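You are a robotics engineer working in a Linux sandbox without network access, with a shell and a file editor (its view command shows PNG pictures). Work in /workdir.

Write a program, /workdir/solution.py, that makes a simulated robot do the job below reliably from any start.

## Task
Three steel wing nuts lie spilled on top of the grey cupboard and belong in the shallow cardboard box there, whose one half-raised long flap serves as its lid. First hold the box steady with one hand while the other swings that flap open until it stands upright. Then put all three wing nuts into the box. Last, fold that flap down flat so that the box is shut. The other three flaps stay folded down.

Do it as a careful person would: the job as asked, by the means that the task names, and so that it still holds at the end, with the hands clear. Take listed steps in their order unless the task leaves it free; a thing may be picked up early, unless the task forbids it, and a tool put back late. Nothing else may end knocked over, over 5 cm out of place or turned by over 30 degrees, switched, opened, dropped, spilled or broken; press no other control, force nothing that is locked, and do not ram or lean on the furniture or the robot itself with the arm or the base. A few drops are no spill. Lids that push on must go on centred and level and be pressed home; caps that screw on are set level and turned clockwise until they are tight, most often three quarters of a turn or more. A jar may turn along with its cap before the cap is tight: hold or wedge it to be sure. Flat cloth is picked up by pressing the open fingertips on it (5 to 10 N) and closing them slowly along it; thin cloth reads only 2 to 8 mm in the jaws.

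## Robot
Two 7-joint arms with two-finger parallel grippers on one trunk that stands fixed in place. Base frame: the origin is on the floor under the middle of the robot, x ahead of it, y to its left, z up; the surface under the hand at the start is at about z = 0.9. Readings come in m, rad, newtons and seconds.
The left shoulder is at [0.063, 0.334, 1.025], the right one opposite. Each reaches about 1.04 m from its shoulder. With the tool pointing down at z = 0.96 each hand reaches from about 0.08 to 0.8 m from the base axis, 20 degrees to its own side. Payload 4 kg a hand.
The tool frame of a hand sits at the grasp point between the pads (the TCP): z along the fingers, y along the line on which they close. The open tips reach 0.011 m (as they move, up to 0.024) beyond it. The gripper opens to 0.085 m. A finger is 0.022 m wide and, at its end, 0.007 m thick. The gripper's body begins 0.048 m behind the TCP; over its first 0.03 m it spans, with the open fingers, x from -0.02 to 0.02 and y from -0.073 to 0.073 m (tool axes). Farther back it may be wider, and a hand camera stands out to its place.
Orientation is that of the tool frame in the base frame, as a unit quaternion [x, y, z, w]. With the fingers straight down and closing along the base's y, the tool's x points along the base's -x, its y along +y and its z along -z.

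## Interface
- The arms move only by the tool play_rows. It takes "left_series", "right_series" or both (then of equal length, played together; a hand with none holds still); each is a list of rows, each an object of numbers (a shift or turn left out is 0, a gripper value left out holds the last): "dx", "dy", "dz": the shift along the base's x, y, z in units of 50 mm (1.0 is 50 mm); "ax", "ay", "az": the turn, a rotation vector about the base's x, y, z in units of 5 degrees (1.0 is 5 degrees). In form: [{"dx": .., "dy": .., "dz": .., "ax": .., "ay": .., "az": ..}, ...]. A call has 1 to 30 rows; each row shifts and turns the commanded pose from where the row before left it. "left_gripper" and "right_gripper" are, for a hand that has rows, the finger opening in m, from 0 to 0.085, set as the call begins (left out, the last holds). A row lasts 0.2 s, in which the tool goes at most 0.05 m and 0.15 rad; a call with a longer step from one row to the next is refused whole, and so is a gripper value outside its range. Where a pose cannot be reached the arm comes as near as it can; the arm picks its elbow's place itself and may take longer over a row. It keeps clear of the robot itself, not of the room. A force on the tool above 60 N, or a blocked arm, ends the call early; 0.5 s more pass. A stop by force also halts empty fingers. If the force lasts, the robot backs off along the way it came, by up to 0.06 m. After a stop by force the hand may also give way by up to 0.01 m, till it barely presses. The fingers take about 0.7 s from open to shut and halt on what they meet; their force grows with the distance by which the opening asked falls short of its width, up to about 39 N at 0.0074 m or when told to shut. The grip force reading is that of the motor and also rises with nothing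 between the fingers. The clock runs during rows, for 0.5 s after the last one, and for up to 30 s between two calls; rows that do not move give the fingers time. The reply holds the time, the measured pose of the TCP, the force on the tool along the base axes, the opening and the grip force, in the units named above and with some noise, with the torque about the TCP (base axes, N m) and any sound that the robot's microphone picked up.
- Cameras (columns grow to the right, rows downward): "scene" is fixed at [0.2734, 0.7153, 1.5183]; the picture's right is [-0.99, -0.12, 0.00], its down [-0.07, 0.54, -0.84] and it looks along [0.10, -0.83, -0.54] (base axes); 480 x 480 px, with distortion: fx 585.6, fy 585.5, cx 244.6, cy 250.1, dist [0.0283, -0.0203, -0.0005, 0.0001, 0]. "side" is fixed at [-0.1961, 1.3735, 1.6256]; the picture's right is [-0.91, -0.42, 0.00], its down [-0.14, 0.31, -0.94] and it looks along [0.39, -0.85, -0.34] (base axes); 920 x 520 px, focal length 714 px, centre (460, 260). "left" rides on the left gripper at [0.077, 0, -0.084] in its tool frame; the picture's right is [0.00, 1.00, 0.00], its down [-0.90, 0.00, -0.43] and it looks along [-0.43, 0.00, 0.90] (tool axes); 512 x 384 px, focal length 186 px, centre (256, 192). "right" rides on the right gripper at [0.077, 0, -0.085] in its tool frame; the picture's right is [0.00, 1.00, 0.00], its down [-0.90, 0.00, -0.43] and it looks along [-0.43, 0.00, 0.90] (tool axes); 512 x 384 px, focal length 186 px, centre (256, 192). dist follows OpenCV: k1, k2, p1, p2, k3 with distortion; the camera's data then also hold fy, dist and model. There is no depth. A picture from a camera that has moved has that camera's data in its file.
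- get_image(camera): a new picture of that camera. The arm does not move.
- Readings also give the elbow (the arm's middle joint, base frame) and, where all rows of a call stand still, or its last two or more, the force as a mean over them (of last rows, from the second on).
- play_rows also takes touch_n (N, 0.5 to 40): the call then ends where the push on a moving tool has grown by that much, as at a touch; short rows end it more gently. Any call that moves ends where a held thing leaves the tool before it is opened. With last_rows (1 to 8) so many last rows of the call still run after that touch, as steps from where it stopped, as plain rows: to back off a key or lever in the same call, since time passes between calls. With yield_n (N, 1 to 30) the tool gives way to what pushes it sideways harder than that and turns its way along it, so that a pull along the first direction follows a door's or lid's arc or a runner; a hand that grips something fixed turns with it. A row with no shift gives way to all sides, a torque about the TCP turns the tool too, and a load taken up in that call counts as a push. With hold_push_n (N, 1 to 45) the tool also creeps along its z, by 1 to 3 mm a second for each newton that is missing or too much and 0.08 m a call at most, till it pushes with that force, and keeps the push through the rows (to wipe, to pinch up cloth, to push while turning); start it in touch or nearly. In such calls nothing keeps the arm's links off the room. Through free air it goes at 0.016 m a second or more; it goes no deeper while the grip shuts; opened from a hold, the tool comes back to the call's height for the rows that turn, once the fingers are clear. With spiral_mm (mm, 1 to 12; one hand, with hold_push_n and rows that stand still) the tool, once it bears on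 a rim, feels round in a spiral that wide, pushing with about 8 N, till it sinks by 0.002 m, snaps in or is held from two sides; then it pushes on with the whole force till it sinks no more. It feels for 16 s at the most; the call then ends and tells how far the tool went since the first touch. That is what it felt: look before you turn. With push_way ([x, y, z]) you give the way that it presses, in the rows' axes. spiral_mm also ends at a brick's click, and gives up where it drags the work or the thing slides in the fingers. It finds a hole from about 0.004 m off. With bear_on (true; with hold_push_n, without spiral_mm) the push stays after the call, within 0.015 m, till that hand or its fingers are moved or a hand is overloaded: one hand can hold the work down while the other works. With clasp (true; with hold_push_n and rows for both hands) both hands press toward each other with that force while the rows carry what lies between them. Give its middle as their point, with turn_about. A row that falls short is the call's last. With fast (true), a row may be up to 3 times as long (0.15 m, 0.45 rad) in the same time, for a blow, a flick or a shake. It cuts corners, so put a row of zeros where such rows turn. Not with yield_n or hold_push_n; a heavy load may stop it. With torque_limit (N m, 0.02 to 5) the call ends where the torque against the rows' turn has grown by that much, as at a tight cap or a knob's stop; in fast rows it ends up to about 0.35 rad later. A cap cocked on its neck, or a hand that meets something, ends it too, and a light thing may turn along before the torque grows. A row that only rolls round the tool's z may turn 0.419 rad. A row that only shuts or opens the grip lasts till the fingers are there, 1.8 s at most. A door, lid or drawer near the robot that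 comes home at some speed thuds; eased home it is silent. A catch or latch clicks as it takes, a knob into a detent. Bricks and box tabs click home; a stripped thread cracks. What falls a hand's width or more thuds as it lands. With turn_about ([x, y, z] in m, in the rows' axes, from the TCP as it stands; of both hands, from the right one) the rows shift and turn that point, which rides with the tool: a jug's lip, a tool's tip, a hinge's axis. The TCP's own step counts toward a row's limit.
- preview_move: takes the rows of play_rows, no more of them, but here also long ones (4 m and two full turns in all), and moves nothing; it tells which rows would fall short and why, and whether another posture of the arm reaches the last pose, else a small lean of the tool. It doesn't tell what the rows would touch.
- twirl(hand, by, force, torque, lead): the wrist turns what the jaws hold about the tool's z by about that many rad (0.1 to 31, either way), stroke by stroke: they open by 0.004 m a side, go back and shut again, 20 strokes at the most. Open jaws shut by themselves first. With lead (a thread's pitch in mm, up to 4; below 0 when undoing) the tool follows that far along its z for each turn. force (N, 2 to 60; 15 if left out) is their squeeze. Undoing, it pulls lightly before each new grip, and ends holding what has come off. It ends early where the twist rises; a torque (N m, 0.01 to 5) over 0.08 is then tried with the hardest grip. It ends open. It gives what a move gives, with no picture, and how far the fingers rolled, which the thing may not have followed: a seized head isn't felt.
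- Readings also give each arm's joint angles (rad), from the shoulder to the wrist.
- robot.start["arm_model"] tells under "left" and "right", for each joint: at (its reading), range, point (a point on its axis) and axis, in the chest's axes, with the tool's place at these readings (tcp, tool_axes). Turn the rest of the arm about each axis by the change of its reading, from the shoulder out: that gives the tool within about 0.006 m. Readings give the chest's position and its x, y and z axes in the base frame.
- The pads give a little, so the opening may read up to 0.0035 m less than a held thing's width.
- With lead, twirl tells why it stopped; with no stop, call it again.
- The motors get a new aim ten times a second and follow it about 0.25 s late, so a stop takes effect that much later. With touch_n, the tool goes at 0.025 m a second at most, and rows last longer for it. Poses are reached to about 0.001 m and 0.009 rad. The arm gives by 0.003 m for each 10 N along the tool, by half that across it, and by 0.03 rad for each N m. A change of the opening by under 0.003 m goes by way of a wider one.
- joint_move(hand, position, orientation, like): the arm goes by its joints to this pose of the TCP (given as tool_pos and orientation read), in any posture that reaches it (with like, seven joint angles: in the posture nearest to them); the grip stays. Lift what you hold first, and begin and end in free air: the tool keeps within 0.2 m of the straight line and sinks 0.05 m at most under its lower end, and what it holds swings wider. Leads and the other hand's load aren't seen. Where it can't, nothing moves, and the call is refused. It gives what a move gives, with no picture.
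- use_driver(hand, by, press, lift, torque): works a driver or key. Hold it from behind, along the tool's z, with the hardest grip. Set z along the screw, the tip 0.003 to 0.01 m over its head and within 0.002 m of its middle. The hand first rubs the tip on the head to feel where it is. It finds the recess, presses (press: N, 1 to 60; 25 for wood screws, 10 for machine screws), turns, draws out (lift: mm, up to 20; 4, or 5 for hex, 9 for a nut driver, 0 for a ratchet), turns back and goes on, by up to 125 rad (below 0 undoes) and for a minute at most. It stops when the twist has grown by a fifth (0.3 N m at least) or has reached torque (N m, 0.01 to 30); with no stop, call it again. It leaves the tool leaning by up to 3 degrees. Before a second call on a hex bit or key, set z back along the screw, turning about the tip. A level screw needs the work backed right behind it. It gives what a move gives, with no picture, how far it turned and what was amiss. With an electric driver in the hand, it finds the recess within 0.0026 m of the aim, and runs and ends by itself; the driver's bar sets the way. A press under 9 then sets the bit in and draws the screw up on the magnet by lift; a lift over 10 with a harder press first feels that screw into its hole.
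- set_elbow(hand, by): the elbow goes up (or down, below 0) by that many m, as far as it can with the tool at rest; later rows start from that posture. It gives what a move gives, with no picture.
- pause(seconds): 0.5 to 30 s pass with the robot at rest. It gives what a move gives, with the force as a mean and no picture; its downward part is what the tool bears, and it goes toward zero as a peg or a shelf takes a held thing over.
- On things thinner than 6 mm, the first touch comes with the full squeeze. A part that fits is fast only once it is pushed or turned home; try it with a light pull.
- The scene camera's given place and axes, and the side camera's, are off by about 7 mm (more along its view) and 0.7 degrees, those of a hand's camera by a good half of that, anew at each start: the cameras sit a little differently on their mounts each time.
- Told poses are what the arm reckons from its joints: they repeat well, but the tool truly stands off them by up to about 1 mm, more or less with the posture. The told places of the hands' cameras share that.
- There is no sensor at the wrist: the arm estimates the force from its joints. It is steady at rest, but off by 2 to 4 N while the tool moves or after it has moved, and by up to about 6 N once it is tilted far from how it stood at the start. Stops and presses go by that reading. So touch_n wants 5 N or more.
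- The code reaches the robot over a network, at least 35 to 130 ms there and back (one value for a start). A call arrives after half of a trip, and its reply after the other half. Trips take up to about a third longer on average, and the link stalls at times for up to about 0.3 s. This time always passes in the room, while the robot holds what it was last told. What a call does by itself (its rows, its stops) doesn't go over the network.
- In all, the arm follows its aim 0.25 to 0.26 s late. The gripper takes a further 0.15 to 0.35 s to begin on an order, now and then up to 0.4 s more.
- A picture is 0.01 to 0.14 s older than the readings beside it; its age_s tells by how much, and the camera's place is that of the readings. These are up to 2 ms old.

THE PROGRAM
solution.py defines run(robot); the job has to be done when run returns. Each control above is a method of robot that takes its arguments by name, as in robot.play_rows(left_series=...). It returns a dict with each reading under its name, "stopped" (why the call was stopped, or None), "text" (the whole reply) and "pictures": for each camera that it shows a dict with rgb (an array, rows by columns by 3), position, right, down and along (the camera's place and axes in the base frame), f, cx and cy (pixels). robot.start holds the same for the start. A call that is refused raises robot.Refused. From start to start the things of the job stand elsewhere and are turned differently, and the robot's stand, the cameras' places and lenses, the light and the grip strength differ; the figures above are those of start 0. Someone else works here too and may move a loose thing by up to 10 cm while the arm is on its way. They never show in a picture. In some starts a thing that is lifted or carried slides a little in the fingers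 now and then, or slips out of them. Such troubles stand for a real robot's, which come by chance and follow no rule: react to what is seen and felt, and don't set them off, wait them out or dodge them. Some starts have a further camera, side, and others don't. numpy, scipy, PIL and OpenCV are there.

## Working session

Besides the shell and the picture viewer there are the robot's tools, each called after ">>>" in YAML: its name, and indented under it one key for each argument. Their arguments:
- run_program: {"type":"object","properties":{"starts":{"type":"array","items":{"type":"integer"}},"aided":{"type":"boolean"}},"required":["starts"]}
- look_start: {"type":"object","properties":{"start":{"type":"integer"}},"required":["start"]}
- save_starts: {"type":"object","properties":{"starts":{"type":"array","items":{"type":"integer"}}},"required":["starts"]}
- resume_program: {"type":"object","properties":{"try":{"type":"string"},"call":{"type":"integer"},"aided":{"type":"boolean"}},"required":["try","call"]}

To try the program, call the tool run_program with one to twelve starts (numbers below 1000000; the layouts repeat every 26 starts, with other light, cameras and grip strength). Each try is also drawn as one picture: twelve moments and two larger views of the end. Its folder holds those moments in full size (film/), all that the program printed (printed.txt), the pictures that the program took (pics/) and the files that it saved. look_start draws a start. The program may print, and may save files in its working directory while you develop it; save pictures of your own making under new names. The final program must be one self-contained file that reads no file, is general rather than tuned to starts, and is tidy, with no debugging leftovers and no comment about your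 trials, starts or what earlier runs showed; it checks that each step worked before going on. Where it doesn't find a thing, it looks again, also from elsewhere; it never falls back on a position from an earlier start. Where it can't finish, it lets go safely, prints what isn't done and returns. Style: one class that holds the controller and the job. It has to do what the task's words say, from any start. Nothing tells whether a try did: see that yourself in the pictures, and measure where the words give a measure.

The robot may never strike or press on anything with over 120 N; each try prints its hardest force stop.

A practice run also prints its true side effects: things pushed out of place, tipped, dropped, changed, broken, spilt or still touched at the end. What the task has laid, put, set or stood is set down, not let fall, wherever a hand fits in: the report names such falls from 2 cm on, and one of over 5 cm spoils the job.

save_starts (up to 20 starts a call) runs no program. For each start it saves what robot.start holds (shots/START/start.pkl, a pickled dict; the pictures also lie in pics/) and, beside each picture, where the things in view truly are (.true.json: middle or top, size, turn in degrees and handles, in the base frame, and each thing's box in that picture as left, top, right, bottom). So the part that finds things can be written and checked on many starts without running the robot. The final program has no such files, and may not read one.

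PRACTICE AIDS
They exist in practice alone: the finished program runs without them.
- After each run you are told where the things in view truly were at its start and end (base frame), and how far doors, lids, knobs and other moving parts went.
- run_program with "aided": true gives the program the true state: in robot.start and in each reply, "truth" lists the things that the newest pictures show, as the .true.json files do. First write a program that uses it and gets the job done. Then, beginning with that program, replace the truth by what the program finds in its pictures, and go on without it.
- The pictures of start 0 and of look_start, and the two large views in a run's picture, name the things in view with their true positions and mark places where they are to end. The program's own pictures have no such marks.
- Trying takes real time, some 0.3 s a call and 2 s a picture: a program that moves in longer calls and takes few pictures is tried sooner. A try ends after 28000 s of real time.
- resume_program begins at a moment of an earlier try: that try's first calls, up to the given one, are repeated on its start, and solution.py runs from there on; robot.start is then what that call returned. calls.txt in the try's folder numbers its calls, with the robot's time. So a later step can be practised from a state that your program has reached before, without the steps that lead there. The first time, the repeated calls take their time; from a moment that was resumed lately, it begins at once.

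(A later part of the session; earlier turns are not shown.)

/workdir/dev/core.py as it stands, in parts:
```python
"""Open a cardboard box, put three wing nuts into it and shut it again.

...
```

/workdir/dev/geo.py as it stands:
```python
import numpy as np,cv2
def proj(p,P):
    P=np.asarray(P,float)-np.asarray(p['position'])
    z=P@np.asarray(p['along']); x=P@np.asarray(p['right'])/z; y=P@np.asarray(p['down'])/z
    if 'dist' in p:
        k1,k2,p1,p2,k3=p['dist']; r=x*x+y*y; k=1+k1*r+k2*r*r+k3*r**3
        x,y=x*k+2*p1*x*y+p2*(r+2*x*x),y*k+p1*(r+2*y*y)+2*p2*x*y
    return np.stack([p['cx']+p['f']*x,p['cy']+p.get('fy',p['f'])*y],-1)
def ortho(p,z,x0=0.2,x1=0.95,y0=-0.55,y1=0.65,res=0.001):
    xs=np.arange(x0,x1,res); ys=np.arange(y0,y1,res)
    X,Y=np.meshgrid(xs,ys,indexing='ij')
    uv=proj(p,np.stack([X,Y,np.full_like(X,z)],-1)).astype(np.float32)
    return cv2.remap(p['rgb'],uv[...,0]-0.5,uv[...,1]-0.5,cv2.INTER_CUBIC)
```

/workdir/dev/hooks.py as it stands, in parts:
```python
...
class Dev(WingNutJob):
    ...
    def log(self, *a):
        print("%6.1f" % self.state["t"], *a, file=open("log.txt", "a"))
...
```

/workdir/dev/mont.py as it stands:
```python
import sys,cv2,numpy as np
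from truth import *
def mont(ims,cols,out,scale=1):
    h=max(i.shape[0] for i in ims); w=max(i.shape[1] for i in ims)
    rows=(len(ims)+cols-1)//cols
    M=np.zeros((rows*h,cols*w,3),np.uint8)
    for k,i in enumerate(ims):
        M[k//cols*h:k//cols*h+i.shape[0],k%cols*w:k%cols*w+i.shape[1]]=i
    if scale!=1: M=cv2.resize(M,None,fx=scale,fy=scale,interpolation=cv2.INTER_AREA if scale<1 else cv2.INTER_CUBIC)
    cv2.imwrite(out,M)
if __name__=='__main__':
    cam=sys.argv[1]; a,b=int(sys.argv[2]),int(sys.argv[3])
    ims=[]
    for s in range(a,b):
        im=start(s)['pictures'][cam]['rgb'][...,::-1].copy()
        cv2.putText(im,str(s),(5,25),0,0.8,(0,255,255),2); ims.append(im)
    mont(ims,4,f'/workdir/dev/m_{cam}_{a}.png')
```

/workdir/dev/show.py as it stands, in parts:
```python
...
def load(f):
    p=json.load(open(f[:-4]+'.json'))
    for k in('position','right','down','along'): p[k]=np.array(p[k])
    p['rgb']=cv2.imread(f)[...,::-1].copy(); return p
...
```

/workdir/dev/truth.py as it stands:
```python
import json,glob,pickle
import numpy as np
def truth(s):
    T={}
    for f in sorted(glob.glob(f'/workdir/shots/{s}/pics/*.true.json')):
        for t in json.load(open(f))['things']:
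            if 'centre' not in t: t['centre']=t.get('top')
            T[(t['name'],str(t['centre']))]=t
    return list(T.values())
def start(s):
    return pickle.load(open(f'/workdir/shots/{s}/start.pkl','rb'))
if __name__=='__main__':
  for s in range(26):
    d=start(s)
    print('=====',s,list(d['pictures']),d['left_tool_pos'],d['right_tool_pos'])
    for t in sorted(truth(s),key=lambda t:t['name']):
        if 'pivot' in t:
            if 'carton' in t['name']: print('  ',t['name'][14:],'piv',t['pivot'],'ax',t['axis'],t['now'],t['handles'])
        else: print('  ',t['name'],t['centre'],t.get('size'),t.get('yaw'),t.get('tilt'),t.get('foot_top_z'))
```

View /workdir/runs/006_start13/film.png

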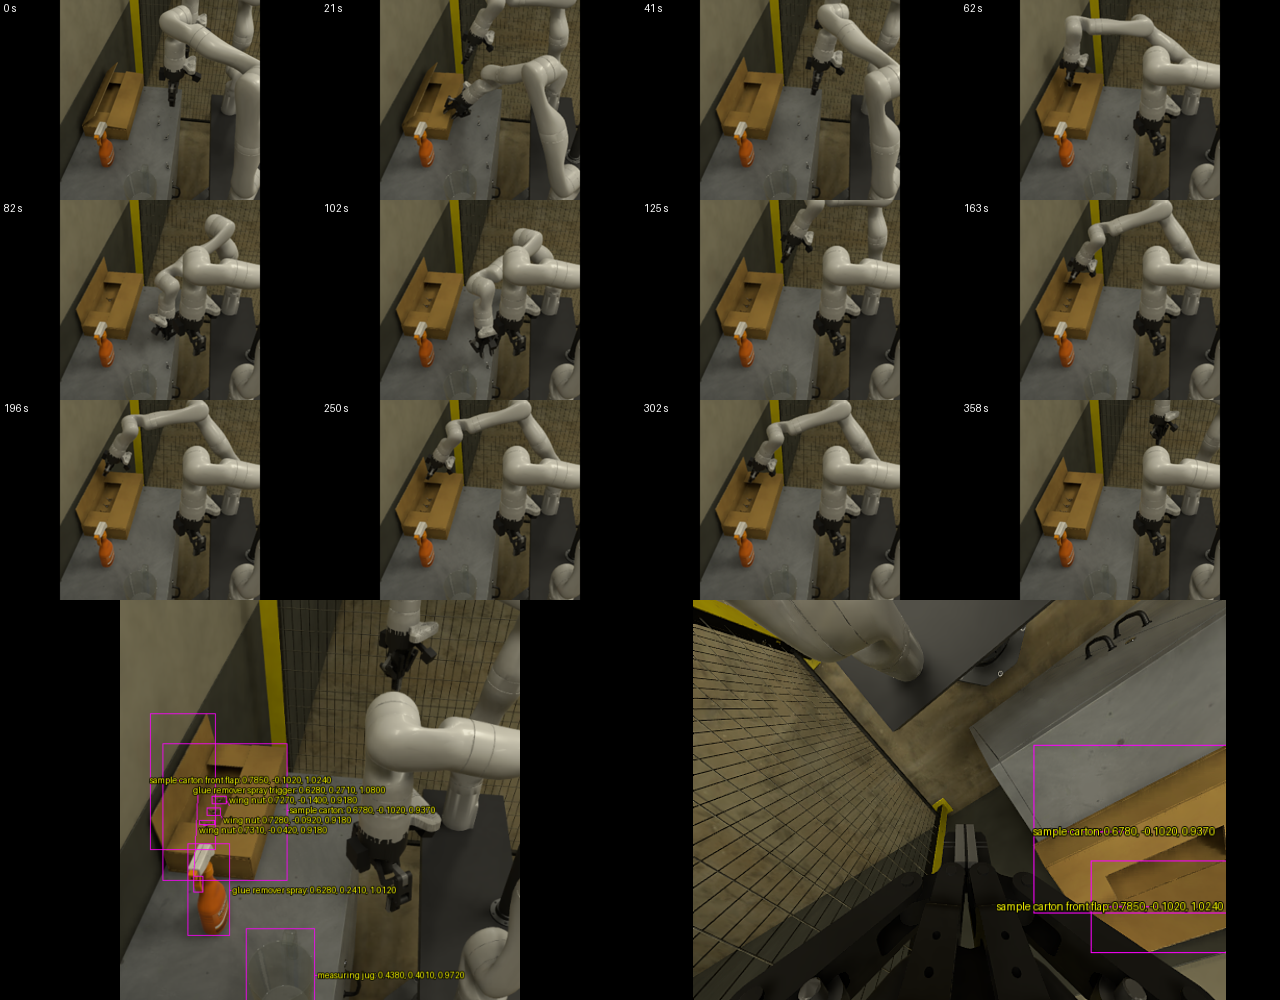

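```bash
cd /workdir; tail -12 runs/006_start22/log.txt | cut -c1-330; ls runs/006_start13/film; grep -v "^ *[0-9.]* look" runs/006_start0/log.txt | sed -n 111,200p | cut -c1-170 | grep -v "grasp\|drop" | grep -v 0.085
```

```text
 294.6   play right 19 None 15 [ 0.779 -0.242  1.108 28.827 -1.175 -2.367] w 0.0 F [-5.1, -0.4, -1.0] J [-2.9 -0.7 -2.8  0.8 -0.2  1.2  3.1] E1.35 stopped in row 2 (right hand): TOUCH
 331.6   play right 167 None 19 [ 0.714 -0.242  0.996 31.43  -1.615 -2.501] w 0.0 F [0.6, 1.1, 1.2] J [-2.8 -0.5 -2.8  1.4 -0.1  0.6  3.1] E1.38 
 333.0   play right 4 None None [ 0.714 -0.243  1.046 31.433 -1.499 -2.501] w 0.0 F [1.6, 0.2, 0.2] J [-2.8 -0.5 -2.8  1.3 -0.1  0.8  3. ] E1.39 
 335.0   play right 7 None None [ 0.526 -0.192  1.19  25.17  -0.606 -2.23 ] w 0.0 F [0.8, 0.7, 2.4] J [-2.4 -0.1 -2.6  1.4  0.1  1.2  2.8] E1.44 
 335.0 look 44 right
 335.0 box True 1 [ 0.689 -0.139 -2.272  0.266] match 0.98 true ([0.685, -0.138], -2.0, [-2.0]) 0.0s
 337.2   play right 7 0 None [ 0.779 -0.242  1.123 28.682 -1.402 -2.365] w 0.0 F [-15.5, 0.3, 0.7] J [-2.9 -0.7 -2.9  0.7 -0.1  1.2  3.1] E1.35 
 338.4   play right 7 None 8 [ 0.779 -0.242  1.123 29.05  -1.235 -2.131] w 0.0 F [-4.8, -0.4, 4.3] J [-2.9 -0.7 -2.9  0.8 -0.1  1.2  3.1] E1.35 stopped in row 2 (right hand): TOUCH
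 340.1   play right 19 None 15 [ 0.779 -0.243  1.111 29.309 -0.863 -2.014] w 0.0 F [-5.6, 0.5, -0.3] J [-2.9 -0.7 -2.9  0.8 -0.2  1.2  3.1] E1.35 stopped in row 2 (right hand): TOUCH
 377.7   play right 169 None 23 [ 0.714 -0.243  0.995 29.523 -1.159 -2.251] w 0.0 F [-0.4, 0.3, 0.1] J [-2.8 -0.6 -2.9  1.4 -0.1  0.7  3.1] E1.38 
 379.1   play right 4 None None [ 0.714 -0.242  1.044 29.523 -1.159 -2.251] w 0.0 F [0.4, -1.2, 0.7] J [-2.8 -0.5 -2.9  1.3 -0.1  0.8  3.1] E1.39 
 382.2   play right 12 None None [  0.279  -0.33    1.2     0.294  -0.212 -34.804] w 0.0 F [1.6, -0.5, 0.6] J [-2.5  0.2 -2.6  1.5  0.1  1.8  2.4] E1.44 
00_0s.png
01_21s.png
02_41s.png
03_62s.png
04_82s.png
05_102s.png
06_125s.png
07_163s.png
08_196s.png
09_250s.png
10_302s.png
11_358s.png
 152.3 box True 7 [ 0.566 -0.087  0.402  3.748] match 0.98 true ([0.562, -0.086], 0.0, [-2.5]) 0.2s
 157.2   play right 9 0.032 None [ 0.393  0.195  0.987  8.57   8.182 44.159] w 0.032 F [0.2, 0.1, 0.5] J [ 0.7  0.7 -0.7  1.1  0.6  1.2  2.6] E1.34 
 158.6   play right 3 0.032 None [ 0.397  0.199  0.963  8.581  8.177 44.052] w 0.032 F [-0.3, 1.4, 0.2] J [ 0.7  0.8 -0.7  1.2  0.6  1.2  2.5] E1.33 
 160.9   play right 8 None 8 [ 0.402  0.205  0.928  8.47   8.751 44.052] w 0.032 F [0.2, -0.6, 0.7] J [ 0.7  0.8 -0.7  1.2  0.6  1.1  2.5] E1.32 
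 162.9   play right 5 0 None [ 0.402  0.205  0.929  8.47   8.751 44.052] w 0.0125 F [0.6, -0.2, -1.1] J [ 0.7  0.8 -0.7  1.2  0.6  1.1  2.5] E1.32 
 164.2   play right 3 None None [ 0.398  0.2    0.957  8.643  8.326 44.052] w 0.0125 F [0.0, -0.5, -0.1] J [ 0.7  0.8 -0.7  1.2  0.6  1.2  2.5] E1.33 
 164.2 PICKED True 0.0125
 166.4   play right 13 None None [ 0.481  0.057  1.036  9.572  4.576 24.833] w 0.0 F [2.8, -2.7, 0.8] J [ 0.4  0.6 -0.7  1.2  0.5  1.3  2.5] E1.37 stopped in row 8 (right
 166.4 PLACED False
 176.8 box True 7 [ 0.567 -0.088  0.446  3.541] match 0.97 true ([0.562, -0.086], 0.0, [-2.5]) 0.2s
 188.1 box True 7 [ 0.566 -0.088  0.449  3.632] match 0.97 true ([0.562, -0.086], 0.0, [-2.5]) 0.2s
 191.7 box True 1 [ 0.565 -0.087  0.052  4.204] match 0.97 true ([0.562, -0.086], 0.0, [-2.5]) 0.0s
 194.2   play right 7 0 None [ 0.658 -0.187  1.124 30.017  0.178  0.237] w 0.0 F [-1.0, -1.4, 0.3] J [ 0.1  0.4 -0.4  1.3  0.4  1.   2.6] E1.41 
 196.8   play right 7 None 8 [ 0.684 -0.186  1.083 30.128 -0.062 -0.237] w 0.0 F [-1.0, -1.2, 0.5] J [ 0.1  0.5 -0.3  1.3  0.4  0.9  2.6] E1.40 
 202.4   play right 18 None 15 [ 0.59  -0.187  1.019 30.269  0.179  0.237] w 0.0 F [0.8, -0.4, 2.2] J [ 0.1  0.3 -0.3  1.7  0.5  0.7  2.4] E1.43 
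 208.2   play right 30 None 7 [ 0.59  -0.186  1.004 29.907  0.    -0.   ] w 0.0 F [-1.8, -0.7, 1.8] J [ 0.1  0.3 -0.3  1.8  0.5  0.6  2.4] E1.42 stopped in row 26 (right 
 209.6   play right 4 None None [ 0.59  -0.187  1.054 29.907  0.    -0.   ] w 0.0 F [-0.7, -0.5, -0.3] J [ 0.1  0.3 -0.4  1.7  0.4  0.8  2.5] E1.43 
 212.2   play right 6 None None [ 0.406 -0.146  1.189 25.07  -0.18   0.235] w 0.0 F [-1.6, -1.2, 0.8] J [ 0.2 -0.1 -0.5  1.5  0.2  1.3  2.5] E1.44 
 214.9   play right 9 None None [  0.279  -0.33    1.201  -0.074   0.144 -35.275] w 0.0 F [-0.1, 1.0, 1.0] J [-0.1 -0.2 -0.   1.5 -0.   1.8  2.6] E1.44 
```

```bash
cd /workdir/dev; cat > ov.py <<'E'
import pickle,glob,sys,cv2,numpy as np
from geo import *
from mont import mont
def V(run,n):
    return pickle.load(open(glob.glob(f'/workdir/runs/{run}/v{n:03d}.pkl')[0],'rb'))
if __name__=='__main__':
  ims=[]
  for run in ['006_start13','006_start22','006_start0','006_start9']:
    for n in (3,5):
        v=V(run,n)['view']
        o=ortho(v,0.9,0.5,0.95,-0.1,0.5,0.001)[...,::-1]
        o=np.clip(o*1.8,0,255).astype(np.uint8)
        for x in (0.75,0.8,0.85): cv2.line(o,(0,int((x-0.5)*1000)),(40,int((x-0.5)*1000)),(0,255,255),1); cv2.putText(o,str(x),(42,int((x-.5)*1000)),0,.5,(0,255,255)); cv2.line(o,(560,int((x-0.5)*1000)),(600,int((x-0.5)*1000)),(0,255,255),1)
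        cv2.putText(o,run,(5,20),0,.6,(0,255,255)); ims.append(o)
  mont(ims,2,'a.png',0.8)
E
python3 ov.py
```

```text
(no output)
```

View /workdir/dev/a.png

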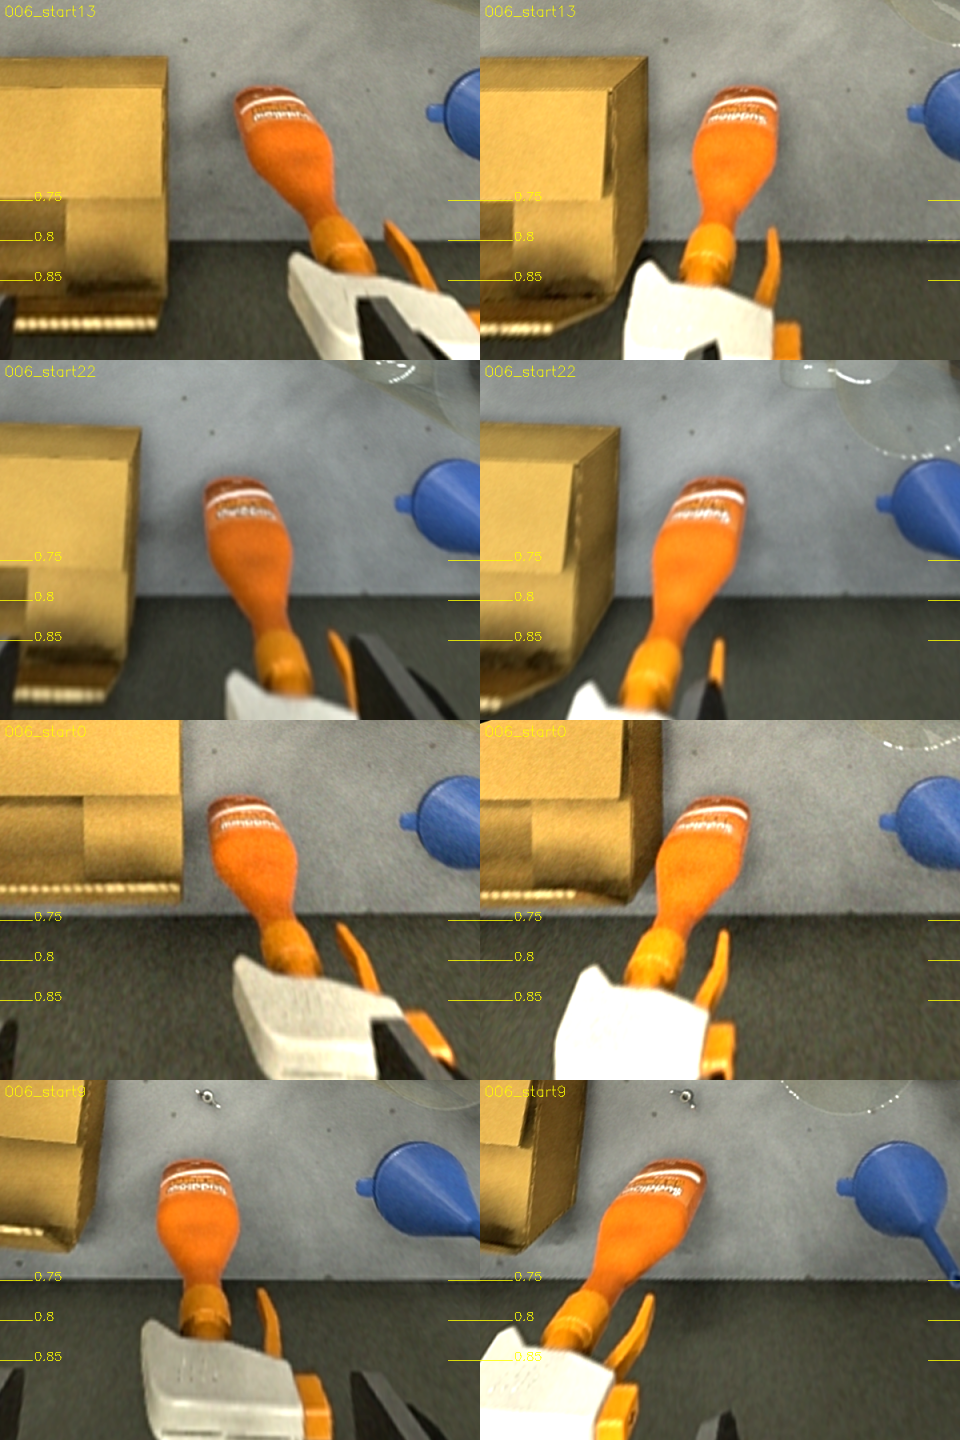

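```bash
cd /workdir/dev; cat > wall.py <<'E'
from truth import *
from geo import *
import numpy as np
for s in range(40):
    d=start(s); T=truth(s)
    b=[t for t in T if t['name']=='sample carton' and t.get('size')][0]
    sp=[t for t in T if t['name']=='glue remover spray'][0]
    est=[]
    for c in ('left','right'):
        p=d['pictures'][c]
        y0=sp['centre'][1]+0.05
        o=ortho(p,0.9,0.6,0.9,y0-0.12,y0+0.25,0.002).astype(float)
        g=np.log(o.mean(2)+3); ch=np.abs(np.log((o[...,0]+3)/(o[...,2]+3)))
        dd=g[:-4]-g[4:]; dd[(ch[:-4]>.3)|(ch[4:]>.4)]=0
        sc=np.clip(dd,0,1).mean(1); k=sc.argmax(); est.append((round(0.6+(k+2)*0.002,3),round(sc[k],2)))
    w=max(est,key=lambda e:e[1])[0]
    yaw=np.radians(b['yaw']-90); x=b['centre'][0]
    print(s,est,'box',b['centre'][:2],b['yaw']-90,'gap mid %.3f min %.3f'%(w-x-.105,w-x-.105-abs(np.sin(yaw))*.2125),'J',np.round(d['left_joint angles'],1)[[0,1,2,6]],np.round(d['right_joint angles'],1)[[0,1,2,6]])
E
python3 wall.py
```

```text
0 [(np.float64(0.748), np.float64(0.21)), (np.float64(0.75), np.float64(0.28))] box [0.56, -0.086] 0.0 gap mid 0.085 min 0.085 J [ 0.6  0.2 -0.1  2.5] [ 0.2  0.1 -0.4  2.5]
1 [(np.float64(0.754), np.float64(0.3)), (np.float64(0.742), np.float64(0.4))] box [0.56, -0.148] 0.0 gap mid 0.077 min 0.077 J [ 0.5  0.2 -0.2  2.4] [ 1.8 -0.2  1.4  2.8]
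2 [(np.float64(0.744), np.float64(0.36)), (np.float64(0.742), np.float64(0.29))] box [0.612, -0.125] -5.0 gap mid 0.027 min 0.008 J [0.7 0.2 0.1 2.5] [ 1.5 -0.2  0.8  2.5]
3 [(np.float64(0.744), np.float64(0.39)), (np.float64(0.752), np.float64(0.74))] box [0.518, -0.05] 0.0 gap mid 0.129 min 0.129 J [ 0.4  0.2 -0.3  2.4] [-0.3  0.2 -0.8  2.6]
4 [(np.float64(0.738), np.float64(0.47)), (np.float64(0.74), np.float64(0.34))] box [0.56, -0.105] 0.0 gap mid 0.073 min 0.073 J [ 0.5  0.1 -0.1  2.5] [-0.3  0.2 -0.8  2.6]
5 [(np.float64(0.802), np.float64(0.23)), (np.float64(0.798), np.float64(0.25))] box [0.579, -0.054] 3.0 gap mid 0.114 min 0.103 J [ 0.5  0.1 -0.1  2.6] [ 0.6  0.1 -0.   2.6]
6 [(np.float64(0.752), np.float64(0.27)), (np.float64(0.752), np.float64(0.37))] box [0.56, -0.156] 0.0 gap mid 0.087 min 0.087 J [0.8 0.3 0.1 2.4] [ 1.8 -0.4  1.1  2.5]
7 [(np.float64(0.788), np.float64(0.43)), (np.float64(0.79), np.float64(0.32))] box [0.61, -0.166] 0.0 gap mid 0.073 min 0.073 J [ 0.5  0.1 -0.1  2.5] [-0.9  0.3 -1.5  2.6]
8 [(np.float64(0.802), np.float64(0.37)), (np.float64(0.784), np.float64(0.39))] box [0.606, -0.087] 1.0 gap mid 0.073 min 0.069 J [ 0.2  0.1 -0.4  2.5] [ 0.5  0.1 -0.1  2.6]
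9 [(np.float64(0.746), np.float64(0.54)), (np.float64(0.752), np.float64(0.2))] box [0.528, -0.182] -5.0 gap mid 0.113 min 0.094 J [ 0.5  0.5 -0.3  2.4] [-1.7 -0.4 -1.2 -2.7]
10 [(np.float64(0.796), np.float64(0.28)), (np.float64(0.79), np.float64(0.29))] box [0.542, -0.05] 0.0 gap mid 0.143 min 0.143 J [ 0.5  0.1 -0.1  2.5] [0.5 0.  0.  2.6]
11 [(np.float64(0.752), np.float64(0.32)), (np.float64(0.736), np.float64(0.4))] box [0.56, -0.077] 0.0 gap mid 0.071 min 0.071 J [ 0.5  0.1 -0.1  2.5] [ 0.6  0.1 -0.   2.6]
12 [(np.float64(0.792), np.float64(0.2)), (np.float64(0.8), np.float64(0.29))] box [0.556, -0.071] -5.0 gap mid 0.139 min 0.120 J [ 0.4  0.2 -0.3  2.4] [ 0.5  0.  -0.   2.6]
13 [(np.float64(0.806), np.float64(0.3)), (np.float64(0.8), np.float64(0.38))] box [0.674, -0.101] 1.0 gap mid 0.021 min 0.017 J [ 0.5  0.1 -0.1  2.5] [0.5 0.  0.  2.6]
14 [(np.float64(0.756), np.float64(0.26)), (np.float64(0.744), np.float64(0.39))] box [0.609, -0.023] 3.0 gap mid 0.030 min 0.019 J [ 0.3  0.1 -0.2  2.6] [ 0.5  0.1 -0.1  2.5]
15 [(np.float64(0.792), np.float64(0.2)), (np.float64(0.696), np.float64(0.13))] box [0.61, -0.113] 0.0 gap mid 0.077 min 0.077 J [ 0.5  0.1 -0.1  2.5] [ 0.5  0.1 -0.1  2.6]
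16 [(np.float64(0.802), np.float64(0.16)), (np.float64(0.796), np.float64(0.23))] box [0.548, -0.1] 0.0 gap mid 0.143 min 0.143 J [0.8 0.2 0.1 2.4] [ 0.5 -0.   0.   2.6]
17 [(np.float64(0.748), np.float64(0.37)), (np.float64(0.742), np.float64(0.45))] box [0.56, -0.176] 0.0 gap mid 0.077 min 0.077 J [0.7 0.2 0.  2.4] [ 1.9 -0.5  1.   2.4]
18 [(np.float64(0.736), np.float64(0.23)), (np.float64(0.744), np.float64(0.36))] box [0.56, -0.108] 0.0 gap mid 0.079 min 0.079 J [ 0.7  0.2 -0.   2.5] [ 1.5 -0.2  0.8  2.5]
19 [(np.float64(0.744), np.float64(0.38)), (np.float64(0.744), np.float64(0.25))] box [0.541, -0.017] 5.0 gap mid 0.098 min 0.079 J [ 0.5  0.1 -0.1  2.5] [ 0.2  0.1 -0.4  2.6]
20 [(np.float64(0.744), np.float64(0.19)), (np.float64(0.752), np.float64(0.38))] box [0.609, -0.1] 0.0 gap mid 0.038 min 0.038 J [ 0.7  0.2 -0.   2.5] [ 0.5  0.  -0.   2.6]
21 [(np.float64(0.804), np.float64(0.31)), (np.float64(0.814), np.float64(0.21))] box [0.564, -0.049] 2.0 gap mid 0.135 min 0.128 J [ 0.3  0.1 -0.3  2.6] [ 0.6  0.1 -0.1  2.5]
22 [(np.float64(0.788), np.float64(0.25)), (np.float64(0.796), np.float64(0.13))] box [0.681, -0.137] -2.0 gap mid 0.002 min -0.005 J [0.6 0.2 0.  2.5] [-1.   0.3 -1.6  2.6]
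23 [(np.float64(0.744), np.float64(0.36)), (np.float64(0.734), np.float64(0.5))] box [0.505, 0.0] 0.0 gap mid 0.124 min 0.124 J [ 0.4  0.  -0.1  2.6] [ 0.6  0.2 -0.   2.5]
24 [(np.float64(0.738), np.float64(0.32)), (np.float64(0.744), np.float64(0.17))] box [0.56, -0.084] 0.0 gap mid 0.073 min 0.073 J [ 0.5  0.1 -0.1  2.5] [ 0.2  0.  -0.4  2.6]
25 [(np.float64(0.756), np.float64(0.42)), (np.float64(0.752), np.float64(0.33))] box [0.56, -0.13] 0.0 gap mid 0.091 min 0.091 J [ 0.6  0.1 -0.   2.5] [ 1.6 -0.1  1.   2.6]
26 [(np.float64(0.752), np.float64(0.42)), (np.float64(0.738), np.float64(0.38))] box [0.56, -0.086] 0.0 gap mid 0.087 min 0.087 J [ 0.5  0.1 -0.1  2.6] [ 0.4  0.1 -0.2  2.6]
27 [(np.float64(0.74), np.float64(0.38)), (np.float64(0.738), np.float64(0.27))] box [0.56, -0.148] 0.0 gap mid 0.075 min 0.075 J [ 0.6  0.2 -0.   2.5] [ 1.9 -0.4  1.2  2.5]
28 [(np.float64(0.748), np.float64(0.3)), (np.float64(0.738), np.float64(0.31))] box [0.612, -0.125] -5.0 gap mid 0.021 min 0.002 J [ 0.6  0.2 -0.   2.5] [ 0.5  0.  -0.   2.6]
29 [(np.float64(0.738), np.float64(0.28)), (np.float64(0.746), np.float64(0.1))] box [0.518, -0.05] 0.0 gap mid 0.115 min 0.115 J [ 0.7  0.2 -0.   2.4] [0.5 0.  0.  2.6]
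30 [(np.float64(0.738), np.float64(0.28)), (np.float64(0.758), np.float64(0.3))] box [0.56, -0.105] 0.0 gap mid 0.093 min 0.093 J [ 0.6  0.2 -0.2  2.4] [ 0.2  0.1 -0.4  2.5]
31 [(np.float64(0.796), np.float64(0.53)), (np.float64(0.814), np.float64(0.18))] box [0.579, -0.054] 3.0 gap mid 0.112 min 0.101 J [0.6 0.1 0.  2.6] [ 0.5  0.  -0.   2.6]
32 [(np.float64(0.742), np.float64(0.31)), (np.float64(0.758), np.float64(0.34))] box [0.56, -0.156] 0.0 gap mid 0.093 min 0.093 J [0.8 0.3 0.1 2.4] [ 1.9 -0.5  1.   2.4]
33 [(np.float64(0.79), np.float64(0.3)), (np.float64(0.81), np.float64(0.23))] box [0.61, -0.166] 0.0 gap mid 0.075 min 0.075 J [ 0.5  0.3 -0.3  2.4] [-1.1  0.3 -1.7  2.6]
34 [(np.float64(0.8), np.float64(0.29)), (np.float64(0.778), np.float64(0.1))] box [0.606, -0.087] 1.0 gap mid 0.089 min 0.085 J [ 0.5  0.1 -0.1  2.5] [ 0.5  0.1 -0.1  2.5]
35 [(np.float64(0.734), np.float64(0.23)), (np.float64(0.746), np.float64(0.18))] box [0.528, -0.182] -5.0 gap mid 0.101 min 0.082 J [ 0.7  0.2 -0.   2.4] [ 1.8 -0.4  1.1  2.5]
36 [(np.float64(0.792), np.float64(0.21)), (np.float64(0.79), np.float64(0.55))] box [0.542, -0.05] 0.0 gap mid 0.143 min 0.143 J [ 0.6  0.1 -0.   2.5] [ 2.2 -0.5  1.3  2.3]
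37 [(np.float64(0.736), np.float64(0.33)), (np.float64(0.74), np.float64(0.4))] box [0.56, -0.077] 0.0 gap mid 0.075 min 0.075 J [ 0.5  0.1 -0.1  2.6] [ 0.5  0.1 -0.   2.6]
38 [(np.float64(0.794), np.float64(0.21)), (np.float64(0.81), np.float64(0.29))] box [0.556, -0.071] -5.0 gap mid 0.149 min 0.130 J [0.7 0.2 0.  2.5] [ 0.5  0.  -0.   2.6]
39 [(np.float64(0.792), np.float64(0.45)), (np.float64(0.788), np.float64(0.25))] box [0.674, -0.101] 1.0 gap mid 0.013 min 0.009 J [ 0.6  0.1 -0.   2.5] [ 0.2  0.1 -0.4  2.6]
```

```bash
cd /workdir/dev; cat > t1.py <<'E'
from ov import *
ims=[]
for f in sorted(glob.glob('/workdir/runs/006_start0/v*.pkl')):
    d=pickle.load(open(f,'rb'))
    if d['by'] in('place','pick'):
        h=d['view']['hand']; print(f[-8:],d['by'],h,d['widths'][h],[(t['centre'],t['yaw'],t['tilt']) for t in d['truth'] if t['name']=='wing nut'])
        im=np.clip(d['view']['rgb'][110:290,166:346,::-1]*1.5,0,255).astype(np.uint8)
        im=cv2.resize(im,None,fx=2,fy=2,interpolation=cv2.INTER_CUBIC); cv2.putText(im,f[-8:-4]+d['by'],(5,20),0,.6,(0,255,255)); ims.append(im)
mont(ims,4,'a.png')
E
python3 t1.py
```

```text
v018.pkl pick left 0.0429 [([0.405, 0.057, 0.91], -99.0, 0), ([0.388, 0.123, 0.91], -59.0, 0), ([0.421, 0.226, 0.91], 63.0, 0)]
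v026.pkl pick right 0.0432 [([0.409, 0.057, 0.91], -133.0, 0), ([0.388, 0.123, 0.91], -59.0, 0), ([0.421, 0.226, 0.91], 63.0, 0)]
v027.pkl place right 0.0269 [([0.607, -0.051, 0.918], 178.0, 0), ([0.388, 0.123, 0.91], -59.0, 0), ([0.421, 0.226, 0.91], 63.0, 0)]
v028.pkl pick right 0.0317 [([0.607, -0.051, 0.918], 178.0, 0), ([0.388, 0.123, 0.91], -59.0, 0), ([0.421, 0.226, 0.91], 63.0, 0)]
v029.pkl place right 0.0029 [([0.607, -0.051, 0.918], 178.0, 0), ([0.59, -0.123, 1.014], 0.0, 6), ([0.421, 0.226, 0.91], 63.0, 0)]
v037.pkl pick right 0.0339 [([0.607, -0.051, 0.918], 178.0, 0), ([0.624, -0.149, 0.918], -180.0, 180), ([0.421, 0.226, 0.91], 63.0, 0)]
v045.pkl pick right 0.032 [([0.607, -0.051, 0.918], 178.0, 0), ([0.624, -0.149, 0.918], -180.0, 180), ([0.405, 0.207, 0.91], 44.0, 0)]
v046.pkl place right 0.0 [([0.607, -0.051, 0.918], 178.0, 0), ([0.624, -0.149, 0.918], -180.0, 180), ([0.499, 0.007, 0.984], -8.0, 114)]
```

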